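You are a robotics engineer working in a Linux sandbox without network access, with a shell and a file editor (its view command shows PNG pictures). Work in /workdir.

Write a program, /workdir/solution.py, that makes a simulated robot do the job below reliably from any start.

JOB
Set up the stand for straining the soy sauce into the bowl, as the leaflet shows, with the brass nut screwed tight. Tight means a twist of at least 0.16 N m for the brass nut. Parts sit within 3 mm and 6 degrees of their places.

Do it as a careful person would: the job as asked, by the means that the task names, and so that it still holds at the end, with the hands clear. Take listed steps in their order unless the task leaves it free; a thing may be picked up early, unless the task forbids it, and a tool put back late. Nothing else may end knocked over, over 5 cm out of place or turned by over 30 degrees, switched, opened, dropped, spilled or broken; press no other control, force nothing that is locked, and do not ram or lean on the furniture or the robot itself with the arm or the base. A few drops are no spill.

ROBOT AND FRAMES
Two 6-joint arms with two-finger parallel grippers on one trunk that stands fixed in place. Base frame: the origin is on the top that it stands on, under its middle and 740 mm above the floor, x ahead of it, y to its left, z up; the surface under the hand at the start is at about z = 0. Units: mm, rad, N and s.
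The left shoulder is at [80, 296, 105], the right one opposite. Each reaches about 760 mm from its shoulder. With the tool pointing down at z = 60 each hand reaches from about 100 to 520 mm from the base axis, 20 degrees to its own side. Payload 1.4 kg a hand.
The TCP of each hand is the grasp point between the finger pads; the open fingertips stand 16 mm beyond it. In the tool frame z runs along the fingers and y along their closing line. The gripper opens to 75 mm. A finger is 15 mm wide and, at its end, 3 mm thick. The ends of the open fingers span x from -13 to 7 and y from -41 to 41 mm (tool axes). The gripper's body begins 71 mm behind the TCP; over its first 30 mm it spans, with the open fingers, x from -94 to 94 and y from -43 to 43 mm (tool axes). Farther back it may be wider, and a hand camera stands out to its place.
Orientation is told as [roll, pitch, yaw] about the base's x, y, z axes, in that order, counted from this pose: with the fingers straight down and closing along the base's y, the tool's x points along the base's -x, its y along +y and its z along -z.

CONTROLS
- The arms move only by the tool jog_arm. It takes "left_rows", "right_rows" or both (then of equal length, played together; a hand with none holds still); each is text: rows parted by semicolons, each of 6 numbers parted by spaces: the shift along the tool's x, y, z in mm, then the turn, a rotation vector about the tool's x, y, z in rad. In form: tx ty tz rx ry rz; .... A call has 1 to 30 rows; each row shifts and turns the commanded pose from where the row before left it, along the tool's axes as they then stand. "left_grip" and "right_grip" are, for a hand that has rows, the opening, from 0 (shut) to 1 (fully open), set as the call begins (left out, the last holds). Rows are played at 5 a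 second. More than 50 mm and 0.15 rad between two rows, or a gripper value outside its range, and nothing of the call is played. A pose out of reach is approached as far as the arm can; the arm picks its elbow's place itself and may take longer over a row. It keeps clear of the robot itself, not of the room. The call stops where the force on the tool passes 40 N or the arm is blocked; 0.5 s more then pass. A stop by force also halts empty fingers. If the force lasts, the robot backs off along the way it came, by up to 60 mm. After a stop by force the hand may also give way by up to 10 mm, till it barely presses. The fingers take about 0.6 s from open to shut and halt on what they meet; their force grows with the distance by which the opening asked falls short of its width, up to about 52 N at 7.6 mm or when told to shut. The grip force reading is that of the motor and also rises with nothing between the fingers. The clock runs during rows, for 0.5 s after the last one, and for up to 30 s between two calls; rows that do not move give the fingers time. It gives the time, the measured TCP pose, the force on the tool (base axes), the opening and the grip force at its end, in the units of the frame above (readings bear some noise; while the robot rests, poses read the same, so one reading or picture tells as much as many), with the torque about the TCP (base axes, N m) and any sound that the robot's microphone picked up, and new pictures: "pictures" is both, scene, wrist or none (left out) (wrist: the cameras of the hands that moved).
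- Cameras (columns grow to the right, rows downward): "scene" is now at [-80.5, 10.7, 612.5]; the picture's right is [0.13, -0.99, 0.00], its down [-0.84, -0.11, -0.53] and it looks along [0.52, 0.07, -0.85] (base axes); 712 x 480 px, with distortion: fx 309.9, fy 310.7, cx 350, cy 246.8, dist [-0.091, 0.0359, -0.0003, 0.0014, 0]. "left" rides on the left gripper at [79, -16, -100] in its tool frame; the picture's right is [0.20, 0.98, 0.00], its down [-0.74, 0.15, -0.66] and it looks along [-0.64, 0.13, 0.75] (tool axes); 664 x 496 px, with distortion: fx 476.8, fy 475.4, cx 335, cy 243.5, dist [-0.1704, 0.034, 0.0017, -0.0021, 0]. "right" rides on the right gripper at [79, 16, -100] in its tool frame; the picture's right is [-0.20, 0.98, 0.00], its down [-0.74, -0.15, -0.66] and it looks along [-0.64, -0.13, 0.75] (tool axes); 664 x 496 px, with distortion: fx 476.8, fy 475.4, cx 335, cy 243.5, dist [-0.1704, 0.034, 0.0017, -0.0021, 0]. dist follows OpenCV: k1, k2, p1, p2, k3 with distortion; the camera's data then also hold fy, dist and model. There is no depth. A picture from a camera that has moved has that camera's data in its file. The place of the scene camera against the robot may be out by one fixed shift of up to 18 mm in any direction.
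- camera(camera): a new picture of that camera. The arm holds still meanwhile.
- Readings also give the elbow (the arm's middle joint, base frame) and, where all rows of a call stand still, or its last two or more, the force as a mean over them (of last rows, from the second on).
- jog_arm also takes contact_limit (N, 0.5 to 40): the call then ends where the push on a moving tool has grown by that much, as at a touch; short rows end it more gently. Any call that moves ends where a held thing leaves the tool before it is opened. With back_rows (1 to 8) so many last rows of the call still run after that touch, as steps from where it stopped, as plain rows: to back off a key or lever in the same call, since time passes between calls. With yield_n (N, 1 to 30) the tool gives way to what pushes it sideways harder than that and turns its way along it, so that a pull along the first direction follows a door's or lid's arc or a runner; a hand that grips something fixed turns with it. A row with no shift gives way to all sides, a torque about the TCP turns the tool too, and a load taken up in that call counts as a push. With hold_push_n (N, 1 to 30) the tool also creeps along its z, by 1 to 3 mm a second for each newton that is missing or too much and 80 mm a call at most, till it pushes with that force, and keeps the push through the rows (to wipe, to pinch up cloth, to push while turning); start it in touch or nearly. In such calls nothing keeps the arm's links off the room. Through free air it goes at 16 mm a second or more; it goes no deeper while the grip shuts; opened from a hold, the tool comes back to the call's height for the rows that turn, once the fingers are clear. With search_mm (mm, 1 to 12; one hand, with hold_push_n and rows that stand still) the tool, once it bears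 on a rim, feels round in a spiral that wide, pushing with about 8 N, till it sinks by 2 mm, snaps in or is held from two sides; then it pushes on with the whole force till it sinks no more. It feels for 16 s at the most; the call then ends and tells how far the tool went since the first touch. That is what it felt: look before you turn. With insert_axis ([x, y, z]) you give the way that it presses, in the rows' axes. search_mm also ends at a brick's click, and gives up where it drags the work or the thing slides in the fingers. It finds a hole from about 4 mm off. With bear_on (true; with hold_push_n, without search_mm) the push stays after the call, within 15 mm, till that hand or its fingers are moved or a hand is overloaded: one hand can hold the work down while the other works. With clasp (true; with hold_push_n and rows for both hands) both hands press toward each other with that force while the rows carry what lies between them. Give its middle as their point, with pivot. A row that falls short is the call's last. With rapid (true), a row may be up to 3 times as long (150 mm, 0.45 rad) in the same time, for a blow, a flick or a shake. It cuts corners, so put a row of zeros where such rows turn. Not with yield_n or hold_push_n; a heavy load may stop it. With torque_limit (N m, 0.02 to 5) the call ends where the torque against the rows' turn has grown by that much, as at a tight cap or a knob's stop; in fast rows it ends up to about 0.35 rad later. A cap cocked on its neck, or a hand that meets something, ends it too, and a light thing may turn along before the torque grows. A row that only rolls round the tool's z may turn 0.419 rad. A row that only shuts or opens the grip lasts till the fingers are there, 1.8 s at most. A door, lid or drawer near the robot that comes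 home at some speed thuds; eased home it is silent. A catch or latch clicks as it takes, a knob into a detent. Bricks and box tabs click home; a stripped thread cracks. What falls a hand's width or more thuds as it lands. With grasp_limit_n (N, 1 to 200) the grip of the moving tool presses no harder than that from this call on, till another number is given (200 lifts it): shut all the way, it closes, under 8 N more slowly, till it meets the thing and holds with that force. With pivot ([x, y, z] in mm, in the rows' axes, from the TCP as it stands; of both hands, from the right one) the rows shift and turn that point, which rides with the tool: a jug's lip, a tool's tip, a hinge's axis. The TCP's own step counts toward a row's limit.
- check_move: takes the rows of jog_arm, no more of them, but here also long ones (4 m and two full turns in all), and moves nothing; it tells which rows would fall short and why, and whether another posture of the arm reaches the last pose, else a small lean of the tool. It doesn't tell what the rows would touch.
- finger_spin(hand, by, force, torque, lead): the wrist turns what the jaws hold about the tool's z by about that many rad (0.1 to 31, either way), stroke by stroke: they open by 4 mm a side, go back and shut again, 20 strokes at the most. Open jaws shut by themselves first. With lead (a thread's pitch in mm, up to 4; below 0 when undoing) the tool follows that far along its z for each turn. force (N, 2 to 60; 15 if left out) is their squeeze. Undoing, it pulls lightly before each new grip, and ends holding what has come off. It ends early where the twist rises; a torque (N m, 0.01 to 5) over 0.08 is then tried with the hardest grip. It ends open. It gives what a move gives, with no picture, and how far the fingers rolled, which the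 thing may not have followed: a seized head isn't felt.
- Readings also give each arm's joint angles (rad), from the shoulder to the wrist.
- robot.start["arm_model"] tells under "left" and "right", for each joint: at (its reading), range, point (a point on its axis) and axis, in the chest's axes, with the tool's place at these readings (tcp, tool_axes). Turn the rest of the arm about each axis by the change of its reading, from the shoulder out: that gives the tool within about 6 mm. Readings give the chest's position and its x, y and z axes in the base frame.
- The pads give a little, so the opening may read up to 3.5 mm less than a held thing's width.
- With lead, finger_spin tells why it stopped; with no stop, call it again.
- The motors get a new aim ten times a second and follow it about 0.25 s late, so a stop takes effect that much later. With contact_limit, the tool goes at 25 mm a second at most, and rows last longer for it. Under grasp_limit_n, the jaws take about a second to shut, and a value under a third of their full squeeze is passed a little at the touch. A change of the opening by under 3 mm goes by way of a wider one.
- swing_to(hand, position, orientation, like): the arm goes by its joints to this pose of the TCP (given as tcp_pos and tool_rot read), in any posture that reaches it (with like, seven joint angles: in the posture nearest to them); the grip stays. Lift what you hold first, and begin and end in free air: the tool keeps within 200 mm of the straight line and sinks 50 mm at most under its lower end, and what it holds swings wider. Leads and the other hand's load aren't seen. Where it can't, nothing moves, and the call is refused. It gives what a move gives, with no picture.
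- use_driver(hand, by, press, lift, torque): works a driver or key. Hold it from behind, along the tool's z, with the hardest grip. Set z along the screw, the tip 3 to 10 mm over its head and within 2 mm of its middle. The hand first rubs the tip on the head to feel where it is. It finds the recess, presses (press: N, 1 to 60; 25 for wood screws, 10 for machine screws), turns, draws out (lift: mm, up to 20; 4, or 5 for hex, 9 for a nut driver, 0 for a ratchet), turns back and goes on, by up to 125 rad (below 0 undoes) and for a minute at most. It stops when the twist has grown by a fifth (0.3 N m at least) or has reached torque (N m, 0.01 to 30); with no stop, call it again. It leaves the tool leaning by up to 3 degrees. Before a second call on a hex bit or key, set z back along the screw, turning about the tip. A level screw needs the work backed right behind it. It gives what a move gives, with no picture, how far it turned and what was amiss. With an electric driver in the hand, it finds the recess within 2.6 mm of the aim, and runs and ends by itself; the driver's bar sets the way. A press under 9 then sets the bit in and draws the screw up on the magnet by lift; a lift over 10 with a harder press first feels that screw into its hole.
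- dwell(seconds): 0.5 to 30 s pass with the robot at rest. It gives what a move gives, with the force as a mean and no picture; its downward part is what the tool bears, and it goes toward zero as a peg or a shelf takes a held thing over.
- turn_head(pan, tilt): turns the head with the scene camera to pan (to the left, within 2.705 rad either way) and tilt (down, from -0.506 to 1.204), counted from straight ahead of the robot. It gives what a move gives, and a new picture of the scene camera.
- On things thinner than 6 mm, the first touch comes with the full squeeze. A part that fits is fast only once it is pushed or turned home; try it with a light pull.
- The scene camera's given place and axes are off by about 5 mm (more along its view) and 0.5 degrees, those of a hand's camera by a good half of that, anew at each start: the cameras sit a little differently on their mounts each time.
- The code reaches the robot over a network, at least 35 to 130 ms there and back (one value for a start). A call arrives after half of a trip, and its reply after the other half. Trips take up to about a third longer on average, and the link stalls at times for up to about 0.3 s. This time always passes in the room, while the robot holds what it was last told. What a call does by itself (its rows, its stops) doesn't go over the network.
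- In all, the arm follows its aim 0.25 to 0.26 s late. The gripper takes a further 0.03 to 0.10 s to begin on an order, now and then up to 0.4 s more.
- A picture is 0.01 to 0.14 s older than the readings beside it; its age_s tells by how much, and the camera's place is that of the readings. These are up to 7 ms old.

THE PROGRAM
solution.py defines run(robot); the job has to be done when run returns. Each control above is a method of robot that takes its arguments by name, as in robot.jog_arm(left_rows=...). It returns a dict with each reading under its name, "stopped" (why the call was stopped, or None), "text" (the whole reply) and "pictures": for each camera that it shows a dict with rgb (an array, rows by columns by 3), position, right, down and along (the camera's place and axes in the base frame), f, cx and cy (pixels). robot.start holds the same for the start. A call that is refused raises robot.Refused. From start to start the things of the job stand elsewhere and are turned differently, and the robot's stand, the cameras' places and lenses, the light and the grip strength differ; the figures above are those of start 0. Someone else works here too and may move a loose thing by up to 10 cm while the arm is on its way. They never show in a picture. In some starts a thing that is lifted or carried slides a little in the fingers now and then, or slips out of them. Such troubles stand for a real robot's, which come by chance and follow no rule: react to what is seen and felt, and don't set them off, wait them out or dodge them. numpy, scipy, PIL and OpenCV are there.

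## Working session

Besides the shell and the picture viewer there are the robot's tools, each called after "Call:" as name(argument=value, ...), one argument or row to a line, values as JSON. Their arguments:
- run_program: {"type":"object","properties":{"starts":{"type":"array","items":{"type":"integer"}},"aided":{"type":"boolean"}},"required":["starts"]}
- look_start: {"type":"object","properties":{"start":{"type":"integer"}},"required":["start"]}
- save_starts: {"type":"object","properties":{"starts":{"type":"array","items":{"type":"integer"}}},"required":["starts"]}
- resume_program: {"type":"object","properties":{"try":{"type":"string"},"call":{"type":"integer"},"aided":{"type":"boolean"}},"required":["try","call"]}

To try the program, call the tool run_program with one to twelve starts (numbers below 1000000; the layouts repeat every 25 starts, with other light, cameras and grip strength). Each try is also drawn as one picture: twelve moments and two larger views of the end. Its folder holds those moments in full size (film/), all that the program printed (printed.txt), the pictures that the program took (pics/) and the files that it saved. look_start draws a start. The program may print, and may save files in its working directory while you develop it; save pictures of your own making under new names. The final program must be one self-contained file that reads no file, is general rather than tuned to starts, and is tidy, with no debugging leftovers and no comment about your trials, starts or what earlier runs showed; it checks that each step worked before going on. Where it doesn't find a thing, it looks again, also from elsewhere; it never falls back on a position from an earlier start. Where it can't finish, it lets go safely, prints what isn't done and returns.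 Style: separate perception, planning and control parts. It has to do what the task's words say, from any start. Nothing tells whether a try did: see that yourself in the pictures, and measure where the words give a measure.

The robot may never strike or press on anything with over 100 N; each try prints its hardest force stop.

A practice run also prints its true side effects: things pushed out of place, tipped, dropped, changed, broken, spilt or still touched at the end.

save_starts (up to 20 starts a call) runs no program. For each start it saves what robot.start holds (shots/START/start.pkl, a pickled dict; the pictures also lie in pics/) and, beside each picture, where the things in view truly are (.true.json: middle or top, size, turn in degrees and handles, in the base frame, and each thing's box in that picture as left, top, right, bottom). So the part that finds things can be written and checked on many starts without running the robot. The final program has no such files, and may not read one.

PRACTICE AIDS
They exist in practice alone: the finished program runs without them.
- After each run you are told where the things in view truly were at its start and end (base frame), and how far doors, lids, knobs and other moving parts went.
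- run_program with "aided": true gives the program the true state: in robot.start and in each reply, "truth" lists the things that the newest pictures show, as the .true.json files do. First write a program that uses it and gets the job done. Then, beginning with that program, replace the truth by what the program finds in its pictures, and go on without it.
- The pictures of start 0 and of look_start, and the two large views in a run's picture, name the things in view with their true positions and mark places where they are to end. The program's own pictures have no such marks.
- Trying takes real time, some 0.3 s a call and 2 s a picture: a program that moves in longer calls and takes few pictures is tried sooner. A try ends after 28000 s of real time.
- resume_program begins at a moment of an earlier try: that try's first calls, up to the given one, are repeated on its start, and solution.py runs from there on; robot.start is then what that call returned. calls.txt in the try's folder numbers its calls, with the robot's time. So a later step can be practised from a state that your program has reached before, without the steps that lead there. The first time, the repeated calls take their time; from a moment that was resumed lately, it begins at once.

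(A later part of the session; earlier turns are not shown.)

Call:
run_program(
  starts=[824,901,905,907,908,910,913,914,919,921,922,924],
)

```text
start 824: the program ran to its end; ended at 1334 s after 730 calls; force stops 0; side effects: none; picture: runs/043_start824/film.png
truly, at the start (base frame, mm): catch bowl middle [317.0, -359.0, 29.0], turned 129.0 degrees; square post middle [445.0, 136.0, 113.0], turned -90.0 degrees; ring arm middle [444.0, 396.0, 27.0], turned -179.0 degrees; steel funnel middle [470.0, -210.0, 47.0], turned 33.0 degrees; gauze disc middle [353.0, -180.0, 24.0], turned 84.0 degrees; red spacer middle [361.0, 375.0, 12.0], turned -16.0 degrees; ring arm middle [358.0, 216.0, 30.0], turned -90.0 degrees; strainer cup middle [280.0, -216.0, 30.0], turned 90.0 degrees; seed basket middle [127.0, -188.0, 17.0], turned -26.0 degrees; brass nut middle [270.0, 69.0, 15.0], turned -5.0 degrees; blue board middle [365.0, -280.0, 16.0], turned -90.0 degrees; green board middle [360.0, 221.0, 17.0], turned -90.0 degrees; blue straining cloth middle [591.0, 232.0, 15.0]; straining stand leaflet middle [626.0, -209.0, 133.0], turned -90.0 degrees; teal t-shirt middle [437.0, -535.0, 41.0]; washing tub middle [445.0, -540.0, 35.0], turned 0.0 degrees
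truly, at the end (base frame, mm): catch bowl middle [324.0, -30.0, 41.0], turned -157.0 degrees; square post middle [429.0, -30.0, 125.0], turned -90.0 degrees; ring arm middle [367.0, -30.0, 127.0], turned -90.0 degrees; steel funnel middle [326.0, -30.0, 89.0], turned -61.0 degrees; gauze disc middle [325.0, -30.0, 129.0], turned 106.0 degrees; red spacer middle [429.0, -30.0, 160.0], turned 180.0 degrees; ring arm middle [366.0, -30.0, 191.0], turned -90.0 degrees; strainer cup middle [325.0, -60.0, 170.0], turned -89.0 degrees; seed basket middle [325.0, -31.0, 194.0], turned -7.0 degrees; brass nut middle [428.0, -30.0, 223.0], turned -49.0 degrees

start 901: the program ran to its end; ended at 1193 s after 676 calls; force stops 0; side effects: none; picture: runs/043_start901/film.png
truly, at the start (base frame, mm): catch bowl middle [444.0, -259.0, 29.0], turned 75.0 degrees; square post middle [450.0, 235.0, 113.0], turned -90.0 degrees; ring arm middle [402.0, 458.0, 30.0], turned 128.0 degrees; steel funnel middle [459.0, -71.0, 47.0], turned -145.0 degrees; gauze disc middle [248.0, -290.0, 24.0], turned 37.0 degrees; red spacer middle [219.0, 100.0, 10.0], turned -72.0 degrees; ring arm middle [363.0, 315.0, 30.0], turned -90.0 degrees; strainer cup middle [196.0, -151.0, 22.0], turned -148.0 degrees; seed basket middle [469.0, -157.0, 25.0], turned -88.0 degrees; brass nut middle [397.0, 179.0, 12.0], turned 39.0 degrees; green board middle [365.0, 320.0, 17.0], turned -90.0 degrees; teal t-shirt middle [437.0, -435.0, 41.0]; blue board middle [369.0, -177.0, 16.0], turned -92.0 degrees; washing tub middle [445.0, -440.0, 35.0], turned 0.0 degrees; slate base middle [360.0, 70.0, 30.0], turned -90.0 degrees; straining stand leaflet middle [620.0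, -120.0, 133.0], turned -90.0 degrees
truly, at the end (base frame, mm): catch bowl middle [324.0, 70.0, 41.0], turned 134.0 degrees; ring arm middle [367.0, 70.0, 127.0], turned -90.0 degrees; steel funnel middle [326.0, 70.0, 89.0], turned -118.0 degrees; gauze disc middle [326.0, 71.0, 129.0], turned 116.0 degrees; red spacer middle [429.0, 70.0, 160.0], turned 0.0 degrees; ring arm middle [366.0, 70.0, 191.0], turned -90.0 degrees; strainer cup middle [325.0, 41.0, 170.0], turned -90.0 degrees; seed basket middle [325.0, 71.0, 194.0], turned -13.0 degrees; brass nut middle [428.0, 70.0, 223.0], turned 112.0 degrees

start 905: the program ran to its end; ended at 1491 s after 859 calls; force stops 1, the hardest at 41 N; side effects: none; picture: runs/043_start905/film.png
truly, at the start (base frame, mm): catch bowl middle [420.0, -35.0, 29.0], turned -90.0 degrees; square post middle [420.0, 459.0, 113.0], turned -84.0 degrees; ring arm middle [343.0, 682.0, 28.0], turned 114.0 degrees; steel funnel middle [363.0, 75.0, 47.0], turned -16.0 degrees; gauze disc middle [294.0, -81.0, 24.0], turned 147.0 degrees; red spacer middle [515.0, 334.0, 10.0], turned 59.0 degrees; ring arm middle [324.0, 529.0, 30.0], turned -84.0 degrees; strainer cup middle [201.0, 124.0, 19.0], turned 164.0 degrees; seed basket middle [174.0, -89.0, 17.0], turned 74.0 degrees; brass nut middle [333.0, 397.0, 13.0], turned -64.0 degrees; teal t-shirt middle [437.0, -235.0, 41.0]; slate base middle [360.0, 270.0, 30.0], turned -90.0 degrees; washing tub middle [445.0, -240.0, 35.0], turned 0.0 degrees; green board middle [326.0, 534.0, 17.0], turned -84.0 degrees; blue board middle [365.0, 20.0, 16.0], turned -90.0 degrees; straining stand leaflet middle [620.0, 80.0, 133.0], turned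 -90.0 degrees
truly, at the end (base frame, mm): catch bowl middle [326.0, 175.0, 35.0], turned 47.0 degrees; square post middle [429.0, 271.0, 125.0], turned -90.0 degrees; ring arm middle [366.0, 271.0, 127.0], turned -90.0 degrees; steel funnel middle [326.0, 270.0, 89.0], turned -1.0 degrees; gauze disc middle [326.0, 270.0, 129.0], turned -151.0 degrees; red spacer middle [428.0, 271.0, 160.0], turned 90.0 degrees; ring arm middle [366.0, 271.0, 191.0], turned -90.0 degrees; strainer cup middle [324.0, 241.0, 170.0], turned -90.0 degrees; seed basket middle [324.0, 270.0, 194.0], turned 154.0 degrees; brass nut middle [428.0, 271.0, 223.0], turned 8.0 degrees
post: the left arm was stopped: stopped in row 6 (left hand): the force on the tool passed its limit at 41 N (the readings are from after the stop); the commanded pose is now the measured one
post: no place was found to take it to
post: no place was found to take it to
post: no place was found to take it to
cup: it is not where it was

start 907: the program ran to its end; ended at 1149 s after 663 calls; force stops 0; side effects: none; picture: runs/043_start907/film.png
truly, at the start (base frame, mm): catch bowl middle [384.0, -162.0, 29.0], turned -109.0 degrees; square post middle [450.0, 235.0, 113.0], turned -90.0 degrees; ring arm middle [376.0, 560.0, 22.0], turned 122.0 degrees; steel funnel middle [263.0, -347.0, 20.0], turned 120.0 degrees; gauze disc middle [197.0, 78.0, 16.0], turned 66.0 degrees; red spacer middle [185.0, 168.0, 10.0], turned 108.0 degrees; ring arm middle [371.0, 336.0, 30.0], turned 1.0 degrees; strainer cup middle [144.0, -96.0, 22.0], turned -115.0 degrees; seed basket middle [225.0, -225.0, 23.0], turned 83.0 degrees; brass nut middle [259.0, 183.0, 13.0], turned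 13.0 degrees; green board middle [365.0, 320.0, 17.0], turned -90.0 degrees; teal t-shirt middle [437.0, -435.0, 41.0]; blue board middle [365.0, -180.0, 16.0], turned -90.0 degrees; washing tub middle [445.0, -440.0, 35.0], turned 0.0 degrees; slate base middle [360.0, 70.0, 30.0], turned -90.0 degrees; straining stand leaflet middle [621.0, -114.0, 133.0], turned -90.0 degrees
truly, at the end (base frame, mm): catch bowl middle [325.0, 70.0, 41.0], turned -92.0 degrees; square post middle [429.0, 70.0, 125.0], turned -90.0 degrees; ring arm middle [366.0, 70.0, 191.0], turned -90.0 degrees; steel funnel middle [324.0, 71.0, 89.0], turned -138.0 degrees; gauze disc middle [323.0, 70.0, 129.0], turned 137.0 degrees; red spacer middle [429.0, 70.0, 160.0], turned 90.0 degrees; ring arm middle [367.0, 70.0, 127.0], turned -90.0 degrees; strainer cup middle [324.0, 41.0, 170.0], turned -91.0 degrees; seed basket middle [324.0, 70.0, 194.0], turned 126.0 degrees; brass nut middle [428.0, 70.0, 223.0], turned 55.0 degrees

start 908: the program ran to its end; ended at 1214 s after 648 calls; force stops 0; side effects: none; picture: runs/043_start908/film.png
truly, at the start (base frame, mm): catch bowl middle [420.0, -485.0, 29.0], turned -90.0 degrees; square post middle [450.0, -15.0, 113.0], turned -90.0 degrees; ring arm middle [295.0, 186.0, 30.0], turned -122.0 degrees; steel funnel middle [447.0, -333.0, 47.0], turned 135.0 degrees; gauze disc middle [351.0, -328.0, 24.0], turned 98.0 degrees; red spacer middle [192.0, 1.0, 10.0], turned 7.0 degrees; ring arm middle [363.0, 65.0, 30.0], turned -90.0 degrees; strainer cup middle [220.0, -465.0, 30.0], turned -137.0 degrees; seed basket middle [246.0, -595.0, 17.0], turned -58.0 degrees; brass nut middle [398.0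, 1.0, 17.0], turned -75.0 degrees; slate base middle [360.0, -180.0, 30.0], turned -90.0 degrees; blue board middle [365.0, -430.0, 16.0], turned -90.0 degrees; straining stand leaflet middle [610.0, -364.0, 133.0], turned -89.0 degrees; white muslin middle [631.0, 277.0, 17.0]; green board middle [365.0, 70.0, 17.0], turned -90.0 degrees; blue straining cloth middle [591.0, 82.0, 15.0]
truly, at the end (base frame, mm): catch bowl middle [325.0, -180.0, 41.0], turned -27.0 degrees; square post middle [429.0, -180.0, 125.0], turned -90.0 degrees; ring arm middle [367.0, -180.0, 127.0], turned -90.0 degrees; steel funnel middle [326.0, -180.0, 89.0], turned 39.0 degrees; gauze disc middle [326.0, -180.0, 129.0], turned 133.0 degrees; red spacer middle [429.0, -180.0, 160.0], turned -90.0 degrees; ring arm middle [366.0, -180.0, 191.0], turned -90.0 degrees; strainer cup middle [324.0, -209.0, 170.0], turned -90.0 degrees; seed basket middle [324.0, -180.0, 194.0], turned 2.0 degrees; brass nut middle [428.0, -180.0, 223.0], turned -105.0 degrees
basket: it is not where it was

start 910: the program ran to its end; ended at 1223 s after 706 calls; force stops 0; side effects: none; picture: runs/043_start910/film.png
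truly, at the start (base frame, mm): catch bowl middle [388.0, -326.0, 29.0], turned 19.0 degrees; square post middle [415.0, 156.0, 113.0], turned -92.0 degrees; ring arm middle [366.0, 375.0, 30.0], turned -168.0 degrees; steel funnel middle [440.0, -210.0, 47.0], turned -90.0 degrees; gauze disc middle [365.0, -184.0, 24.0], turned -96.0 degrees; red spacer middle [546.0, 64.0, 10.0], turned -130.0 degrees; ring arm middle [330.0, 239.0, 30.0], turned -92.0 degrees; strainer cup middle [205.0, -348.0, 22.0], turned 95.0 degrees; seed basket middle [265.0, -174.0, 25.0], turned 140.0 degrees; brass nut middle [192.0, -135.0, 9.0], turned -19.0 degrees; blue board middle [365.0, -280.0, 16.0], turned -90.0 degrees; green board middle [333.0, 244.0, 17.0], turned -92.0 degrees; blue straining cloth middle [591.0, 232.0, 15.0]; straining stand leaflet middle [620.0, -220.0, 133.0], turned -90.0 degrees; teal t-shirt middle [437.0, -535.0, 41.0]; washing tub middle [445.0, -540.0, 35.0], turned 0.0 degrees
truly, at the end (base frame, mm): catch bowl middle [325.0, -29.0, 41.0], turned 65.0 degrees; square post middle [429.0, -30.0, 125.0], turned -90.0 degrees; ring arm middle [367.0, -29.0, 127.0], turned -90.0 degrees; steel funnel middle [326.0, -29.0, 89.0], turned -64.0 degrees; gauze disc middle [326.0, -29.0, 129.0], turned -74.0 degrees; red spacer middle [429.0, -29.0, 160.0], turned 180.0 degrees; ring arm middle [366.0, -29.0, 191.0], turned -90.0 degrees; strainer cup middle [325.0, -58.0, 171.0], turned -90.0 degrees; seed basket middle [325.0, -28.0, 194.0], turned 124.0 degrees; brass nut middle [428.0, -29.0, 223.0], turned 10.0 degrees

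start 913: the program ran to its end; ended at 1243 s after 720 calls; force stops 0; side effects: none; picture: runs/043_start913/film.png
truly, at the start (base frame, mm): catch bowl middle [453.0, -362.0, 29.0], turned 94.0 degrees; square post middle [444.0, 148.0, 113.0], turned -89.0 degrees; ring arm middle [256.0, 352.0, 30.0], turned -123.0 degrees; steel funnel middle [452.0, -220.0, 47.0], turned -137.0 degrees; gauze disc middle [316.0, -252.0, 24.0], turned -111.0 degrees; red spacer middle [178.0, -91.0, 10.0], turned 2.0 degrees; ring arm middle [335.0, 172.0, 30.0], turned 30.0 degrees; strainer cup middle [225.0, -178.0, 29.0], turned 90.0 degrees; seed basket middle [272.0, -385.0, 25.0], turned -26.0 degrees; brass nut middle [182.0, -3.0, 9.0], turned 101.0 degrees; blue board middle [361.0, -273.0, 16.0], turned -91.0 degrees; green board middle [357.0, 231.0, 17.0], turned -89.0 degrees; blue straining cloth middle [591.0, 232.0, 15.0]; straining stand leaflet middle [620.0, -220.0, 133.0], turned -90.0 degrees; teal t-shirt middle [437.0, -535.0, 41.0]; washing tub middle [445.0, -540.0, 35.0], turned 0.0 degrees
truly, at the end (base frame, mm): catch bowl middle [325.0, -31.0, 41.0], turned 139.0 degrees; square post middle [429.0, -30.0, 125.0], turned -90.0 degrees; ring arm middle [367.0, -30.0, 127.0], turned -90.0 degrees; steel funnel middle [326.0, -30.0, 89.0], turned -77.0 degrees; gauze disc middle [326.0, -31.0, 129.0], turned -80.0 degrees; red spacer middle [428.0, -30.0, 160.0], turned 0.0 degrees; ring arm middle [366.0, -30.0, 191.0], turned -90.0 degrees; strainer cup middle [323.0, -59.0, 170.0], turned -91.0 degrees; seed basket middle [323.0, -30.0, 194.0], turned 64.0 degrees; brass nut middle [428.0, -30.0, 223.0],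 turned 85.0 degrees
spacer: it is not where it was

start 914: the program ran to its end; ended at 1114 s after 636 calls; force stops 0; side effects: none; picture: runs/043_start914/film.png
truly, at the start (base frame, mm): catch bowl middle [420.0, -535.0, 29.0], turned -90.0 degrees; square post middle [450.0, -65.0, 113.0], turned -90.0 degrees; ring arm middle [206.0, -36.0, 26.0], turned 180.0 degrees; steel funnel middle [192.0, -346.0, 39.0], turned 12.0 degrees; gauze disc middle [319.0, -398.0, 24.0], turned -59.0 degrees; red spacer middle [311.0, -66.0, 18.0], turned 36.0 degrees; ring arm middle [363.0, 15.0, 30.0], turned -90.0 degrees; strainer cup middle [203.0, -504.0, 22.0], turned -88.0 degrees; seed basket middle [325.0, -529.0, 25.0], turned -14.0 degrees; brass nut middle [320.0, 226.0, 9.0], turned -122.0 degrees; blue board middle [365.0, -480.0, 16.0], turned -90.0 degrees; white muslin middle [631.0, 227.0, 17.0]; green board middle [365.0, 20.0, 17.0], turned -90.0 degrees; blue straining cloth middle [591.0, 32.0, 15.0]; teal t-shirt middle [437.0, -735.0, 41.0]; washing tub middle [445.0, -740.0, 35.0], turned 0.0 degrees
truly, at the end (base frame, mm): catch bowl middle [325.0, -229.0, 41.0], turned -44.0 degrees; square post middle [429.0, -230.0, 125.0], turned -90.0 degrees; ring arm middle [366.0, -230.0, 191.0], turned -90.0 degrees; steel funnel middle [326.0, -230.0, 89.0], turned 83.0 degrees; gauze disc middle [326.0, -230.0, 129.0], turned -17.0 degrees; red spacer middle [429.0, -230.0, 160.0], turned 0.0 degrees; ring arm middle [367.0, -230.0, 127.0], turned -90.0 degrees; strainer cup middle [325.0, -258.0, 170.0], turned -91.0 degrees; seed basket middle [326.0, -230.0, 194.0], turned 46.0 degrees; brass nut middle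 [428.0, -230.0, 223.0], turned 178.0 degrees

start 919: the program ran to its end; ended at 469 s after 284 calls; force stops 0; side effects: none; picture: runs/043_start919/film.png
truly, at the start (base frame, mm): catch bowl middle [455.0, -533.0, 29.0], turned -7.0 degrees; square post middle [450.0, -65.0, 113.0], turned -90.0 degrees; ring arm middle [408.0, 140.0, 30.0], turned -126.0 degrees; steel funnel middle [242.0, -655.0, 39.0], turned 53.0 degrees; gauze disc middle [360.0, -420.0, 24.0], turned -90.0 degrees; red spacer middle [196.0, -218.0, 10.0], turned 8.0 degrees; ring arm middle [363.0, 15.0, 30.0], turned -90.0 degrees; strainer cup middle [241.0, -394.0, 30.0], turned 108.0 degrees; seed basket middle [355.0, -599.0, 25.0], turned -22.0 degrees; brass nut middle [200.0, -76.0, 9.0], turned -94.0 degrees; blue board middle [365.0, -480.0, 16.0], turned -90.0 degrees; white muslin middle [631.0, 227.0, 17.0]; green board middle [365.0, 20.0, 17.0], turned -90.0 degrees; blue straining cloth middle [591.0, 32.0, 15.0]; teal t-shirt middle [437.0, -735.0, 41.0]; washing tub middle [445.0, -740.0, 35.0], turned 0.0 degrees
truly, at the end (base frame, mm): catch bowl middle [326.0, -229.0, 41.0], turned 34.0 degrees; square post middle [429.0, -231.0, 125.0], turned -90.0 degrees; ring arm middle [367.0, -231.0, 127.0], turned -90.0 degrees; steel funnel middle [326.0, -231.0, 89.0], turned 5.0 degrees; gauze disc middle [326.0, -232.0, 129.0], turned -40.0 degrees; red spacer middle [136.0, -277.0, 10.0], turned 6.0 degrees; ring arm middle [363.0, 15.0, 30.0], turned -90.0 degrees; strainer cup middle [241.0, -394.0, 30.0], turned 108.0 degrees; brass nut middle [200.0, -76.0, 9.0], turned -94.0 degrees
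spacer: it is not where it was
spacer: no way was found to take it up
spacer: no way was found to take it up
spacer: no way was found to take it up
spacer: no way was found to take it up
spacer: no way was found to take it up
spacer: no way was found to take it up
spacer: no way was found to take it up
spacer: no way was found to take it up
spacer: no way was found to take it up
Stopped: the spacer could not be fitted.  Not done: spacer, upper arm, nut, cup, basket.

start 921: the program ran to its end; ended at 1443 s after 787 calls; force stops 0; side effects: none; picture: runs/043_start921/film.png
truly, at the start (base frame, mm): catch bowl middle [370.0, -485.0, 29.0], turned -90.0 degrees; square post middle [389.0, -17.0, 113.0], turned -90.0 degrees; ring arm middle [219.0, 197.0, 30.0], turned -130.0 degrees; steel funnel middle [408.0, -349.0, 47.0], turned 115.0 degrees; gauze disc middle [251.0, -413.0, 24.0], turned 59.0 degrees; red spacer middle [150.0, -130.0, 10.0], turned 7.0 degrees; ring arm middle [301.0, 63.0, 30.0], turned -90.0 degrees; strainer cup middle [159.0, -457.0, 26.0], turned -94.0 degrees; seed basket middle [246.0, -530.0, 25.0], turned -143.0 degrees; brass nut middle [95.0, -53.0, 9.0], turned 150.0 degrees; slate base middle [310.0, -180.0, 30.0], turned -90.0 degrees; straining stand leaflet middle [570.0, -370.0, 133.0], turned -90.0 degrees; blue board middle [315.0, -430.0, 16.0], turned -90.0 degrees; white muslin middle [581.0, 277.0, 17.0]; green board middle [304.0, 68.0, 17.0], turned -90.0 degrees; blue straining cloth middle [541.0, 82.0, 15.0]
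truly, at the end (base frame, mm): catch bowl middle [276.0, -180.0, 41.0], turned -14.0 degrees; square post middle [379.0, -180.0, 125.0], turned -90.0 degrees; ring arm middle [317.0, -180.0, 127.0], turned -90.0 degrees; steel funnel middle [276.0, -180.0, 89.0], turned 133.0 degrees; gauze disc middle [276.0, -180.0, 129.0], turned 142.0 degrees; red spacer middle [378.0, -180.0, 160.0], turned 0.0 degrees; ring arm middle [316.0, -180.0, 191.0], turned -90.0 degrees; strainer cup middle [273.0, -209.0, 170.0], turned -90.0 degrees; seed basket middle [272.0, -180.0, 194.0], turned -51.0 degrees; brass nut middle [378.0, -180.0, 223.0], turned 44.0 degrees
cup: it seems 1.9 mm and 6 degrees off its seat
cup: it is not where it was
cup: it has moved too far in the fingers
cup: it has moved too far in the fingers

start 922: the program ran to its end; ended at 1158 s after 643 calls; force stops 0; side effects: none; picture: runs/043_start922/film.png
truly, at the start (base frame, mm): catch bowl middle [376.0, -274.0, 29.0], turned -93.0 degrees; square post middle [450.0, 235.0, 113.0], turned -90.0 degrees; ring arm middle [394.0, 518.0, 22.0], turned 121.0 degrees; steel funnel middle [462.0, -121.0, 47.0], turned -157.0 degrees; gauze disc middle [191.0, -130.0, 16.0], turned -135.0 degrees; red spacer middle [397.0, 173.0, 10.0], turned -60.0 degrees; ring arm middle [345.0, 313.0, 30.0], turned -81.0 degrees; strainer cup middle [282.0, -136.0, 30.0], turned -98.0 degrees; seed basket middle [263.0, -328.0, 22.0], turned 88.0 degrees; brass nut middle [236.0, 217.0, 17.0], turned -57.0 degrees; green board middle [365.0, 320.0, 17.0], turned -90.0 degrees; blue board middle [365.0, -180.0, 16.0], turned -90.0 degrees; teal t-shirt middle [437.0, -435.0,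 41.0]; washing tub middle [445.0, -440.0, 35.0], turned 0.0 degrees; slate base middle [360.0, 70.0, 30.0], turned -90.0 degrees; straining stand leaflet middle [616.0, -110.0, 133.0], turned -90.0 degrees
truly, at the end (base frame, mm): catch bowl middle [324.0, 71.0, 41.0], turned -33.0 degrees; ring arm middle [367.0, 70.0, 127.0], turned -90.0 degrees; steel funnel middle [325.0, 70.0, 89.0], turned -135.0 degrees; gauze disc middle [323.0, 70.0, 129.0], turned -107.0 degrees; red spacer middle [428.0, 70.0, 160.0], turned 0.0 degrees; ring arm middle [366.0, 70.0, 191.0], turned -90.0 degrees; strainer cup middle [324.0, 40.0, 170.0], turned -91.0 degrees; seed basket middle [324.0, 69.0, 194.0], turned -153.0 degrees; brass nut middle [428.0, 70.0, 223.0], turned -118.0 degrees

start 924: the program ran to its end; ended at 1440 s after 778 calls; force stops 0; side effects: none; picture: runs/043_start924/film.png
truly, at the start (base frame, mm): catch bowl middle [317.0, -359.0, 29.0], turned 129.0 degrees; square post middle [445.0, 136.0, 113.0], turned -90.0 degrees; ring arm middle [444.0, 396.0, 27.0], turned -179.0 degrees; steel funnel middle [470.0, -210.0, 47.0], turned 33.0 degrees; gauze disc middle [353.0, -180.0, 24.0], turned 84.0 degrees; red spacer middle [361.0, 375.0, 12.0], turned -16.0 degrees; ring arm middle [358.0, 216.0, 30.0], turned -90.0 degrees; strainer cup middle [280.0, -216.0, 30.0], turned 90.0 degrees; seed basket middle [127.0, -188.0, 17.0], turned -26.0 degrees; brass nut middle [270.0, 69.0, 15.0], turned -5.0 degrees; blue board middle [365.0, -280.0, 16.0], turned -90.0 degrees; green board middle [360.0, 221.0, 17.0], turned -90.0 degrees; blue straining cloth middle [591.0, 232.0, 15.0]; straining stand leaflet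 middle [626.0, -209.0, 133.0], turned -90.0 degrees; teal t-shirt middle [437.0, -535.0, 41.0]; washing tub middle [445.0, -540.0, 35.0], turned 0.0 degrees
truly, at the end (base frame, mm): catch bowl middle [325.0, -29.0, 41.0], turned -162.0 degrees; square post middle [429.0, -30.0, 125.0], turned -90.0 degrees; ring arm middle [367.0, -30.0, 127.0], turned -90.0 degrees; steel funnel middle [324.0, -30.0, 89.0], turned -57.0 degrees; gauze disc middle [323.0, -30.0, 129.0], turned 114.0 degrees; red spacer middle [429.0, -30.0, 160.0], turned 180.0 degrees; ring arm middle [366.0, -30.0, 191.0], turned -90.0 degrees; strainer cup middle [323.0, -57.0, 170.0], turned -91.0 degrees; seed basket middle [324.0, -29.0, 194.0], turned -13.0 degrees; brass nut middle [428.0, -30.0, 223.0], turned -40.0 degrees
cup: it is not where it was
cup: it seems 3.7 mm and 1 degrees off its seat
```

```bash
cd /workdir; ls runs/043_start905 runs/043_start905/pics | head -30; cat src/70_job.py
```

```text
runs/043_start905:
calls.txt
film
film.png
pics
printed.txt
solution.py

runs/043_start905/pics:
000_left.json
000_left.png
000_right.json
000_right.png
000_scene.json
000_scene.png
008_left.json
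008_left.png
010_left.json
010_left.png
012_right.json
012_right.png
014_right.json
014_right.png
015_scene.json
015_scene.png
016_scene.json
016_scene.png
017_scene.json
017_scene.png
020_left.json
# =============================================================================
# The job: the leaflet's steps
# =============================================================================

TRIES = 10


class Assembler:
    """Works through the leaflet, checks each step and sets right what goes wrong."""

    def __init__(self, robot):
        self.world = World()
        self.rig = Rig(robot, self.world)
        self.scout = Scout(self.rig)
        self.porter = Porter(self.scout)
        self.things = self.scout.things

    def seat_error(self, step):
        """The step from a part's seat to where it is, about the edge that bears; its symmetry is allowed for."""
        part = self.things[step.part]
        errors = to_step(inverse(self.things[step.host].pose() @ step.bearing)
                         @ part.pose() @ part.kind.symmetry @ shift(0, 0, step.mouth))
        return errors[norm(errors[:, 3:]).argmin()] * (1, 1, 1, 1, 1, part.kind.symmetry is not ROUND)

    def sits(self, step, heading=0.085):
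        error = self.seat_error(step)
        return (norm(error[:2]) < step.play[0] + 2.5 and abs(error[2]) < 1.8
                and norm(error[3:5]) < 0.05 and abs(error[5]) < heading)

    def views_of_seat(self, step, cameras):
        """The cameras that stand ready, then some more that are brought to look from other sides."""
        yield from cameras
        unlike = [self.world.arms[side].camera()[:3, 2] for side in cameras]
        for _ in range(2):
            hand = self.scout.aim((self.things[step.host].pose() @ step.bearing)[:3, 3], 200.0, 0.45, unlike)
            if hand:
                unlike.append(hand.arm.camera()[:3, 2])
                yield hand.side

    def check_seat(self, step, cameras):
        """Make sure by pictures that a part sits on its seat, and from then on believe it held there."""
        part, host, about = self.things[step.part], self.things[step.host], shift(0, 0, step.mouth)
        part.put(host, part.relative(), carried(about, spread(3, 0.07)))
        part.trusted, support, oriented = True, 0.0, False
        for count, side in enumerate(self.views_of_seat(step, cameras), 1):
            view, verdict = self.scout.look(side)
            support = max(support, verdict.get(part, 0.0))
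            oriented = oriented or self.world.orient(view, part)
            if count >= len(cameras) and support >= SEEN and oriented and self.sits(step):
                sideways, tilt, heading = step.play
                play = carried(about, spread((sideways, sideways, 0.2), (tilt, tilt, heading)))
                part.put(host, step.seat @ turn(Z, self.seat_error(step)[5]), play / 2, play)
                self.world.register(view, [part])
                return
        error = self.seat_error(step)
        if not (support >= SEEN and oriented and self.sits(step, heading=np.inf)):
            self.scout.lose(step.part)
        raise Setback(f"it seems {norm(error[:3]):.1f} mm and {np.degrees(norm(error[3:])):.0f} degrees off its seat")

    def seek_on_seat(self, step):
        """Look whether a missing part is on its seat, hangs over it or lies askew in it."""
        part, host, about = self.things[step.part], self.things[step.host], shift(0, 0, step.mouth)
        candidates = np.concatenate([
            shift(0, 0, np.arange(0, step.travel + 4, 6)) @ step.seat,
            products(step.seat, ROUND if step.kind.handle else PLAIN),
            *(products(step.bearing @ shift(0, 0, 3 + 20 * tilt), circle(8) @ turn(Y, tilt) @ inverse(circle(8)),
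                       inverse(about)) for tilt in (0.15, 0.35, 0.6) if step.host != "post")])
        middle = (host.pose() @ step.bearing)[:3, 3] + step.travel / 3 * UP
        unlike, before, least = [], part.pose(), 0.55 if step.kind.handle else 0.65
        for _ in range(2):
            seer = self.scout.aim(middle, 200.0 + step.travel, 0.5, unlike)
            if not seer:
                break
            view = self.scout.look(seer.side)[0]
            unlike.append(view.source.camera()[:3, 2])
            if part.trusted:
                return
            part.put(host, step.seat, spread(3, 0.06))
            part.trusted = (self.world.relocate(view, part, candidates, carried(about, spread(3, 0.07)), least)
                            and self.world.orient(view, part))
            if not part.trusted:
                self.scout.note(step.part, part.kind, before)

    def recover(self, step, regrasp, anyhow):
        """After a setback, bring a part that was in a hand to a state from which the step can begin anew."""
        part = self.things[step.part]
        hand = self.porter.holder(part)
        if not hand:
            return
        hand.close(GRIP_FORCE)
        if self.porter.has_lost(hand):
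            self.porter.let_go(hand, None)
            return self.scout.lose(step.part)
        held, rise = self.porter.measure_hold(hand, [hand.side]), clearing_height(self.world, part)
        if np.isfinite(hand.arm.posture_for(shift(0, 0, rise) @ hand.arm.pose())).all():
            held = self.porter.lift(hand, rise)
        if regrasp or not held:
            self.porter.put_aside(hand, anyhow)

    def is_placed(self, step):
        """Whether a part is believed to be on its seat or, if it has a thread, on that."""
        if self.things[step.part].carrier is not self.things[step.host]:
            return False
        return self.sits(step) or (step.thread > 0 and norm(self.seat_error(step)[:3]) < step.thread + 4)

    def fit(self, step):
        """One try at a step."""
        part, host, cameras = self.things[step.part], self.things[step.host], []
        if not self.is_placed(step):
            hand, pose = self.porter.bring(part, host.pose() @ step.seat, step.travel + HOVER)
            insertion = Insertion(self.porter, hand, step, pose)
            with self.porter.trying(insertion.tool_at(0)):
                insertion.run()
            cameras = insertion.cameras
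        if step.thread:
            screwing = Screwing(self.scout, step)
            screwing.run()
            cameras = [screwing.hand.side]
        self.check_seat(step, cameras)

    def complete(self, step):
        """Try a step till it has worked."""
        self.porter.failed.clear()
        for attempt in range(TRIES):
            try:
                self.recover(step, regrasp=attempt % 2 == 0, anyhow=attempt >= 4)
                if attempt and not self.things[step.part].trusted and norm(self.seat_error(step)[:2]) < 120:
                    self.seek_on_seat(step)
                return self.fit(step)
            except Setback as setback:
                print(f"{step.part}: {setback}")
        raise Setback(f"the {step.part} could not be fitted")

    def withdraw(self, step):
        """Set down what is held, and take both hands clear."""
        for _ in range(3):
            with suppress(Setback):
                self.recover(step, regrasp=True, anyhow=True)
            for hand in self.rig.hands.values():
                with suppress(Setback):
                    self.rig.park(hand)


def run(robot):
    assembler, left = Assembler(robot), list(STEPS)
    try:
        assembler.rig.unfold()
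        assembler.scout.survey()
        while left:
            assembler.complete(left[0])
            left.pop(0)
    except Setback as setback:
        print(f"Stopped: {setback}.  Not done: {', '.join(step.part for step in left)}.")
    assembler.withdraw((left or STEPS)[0])
```

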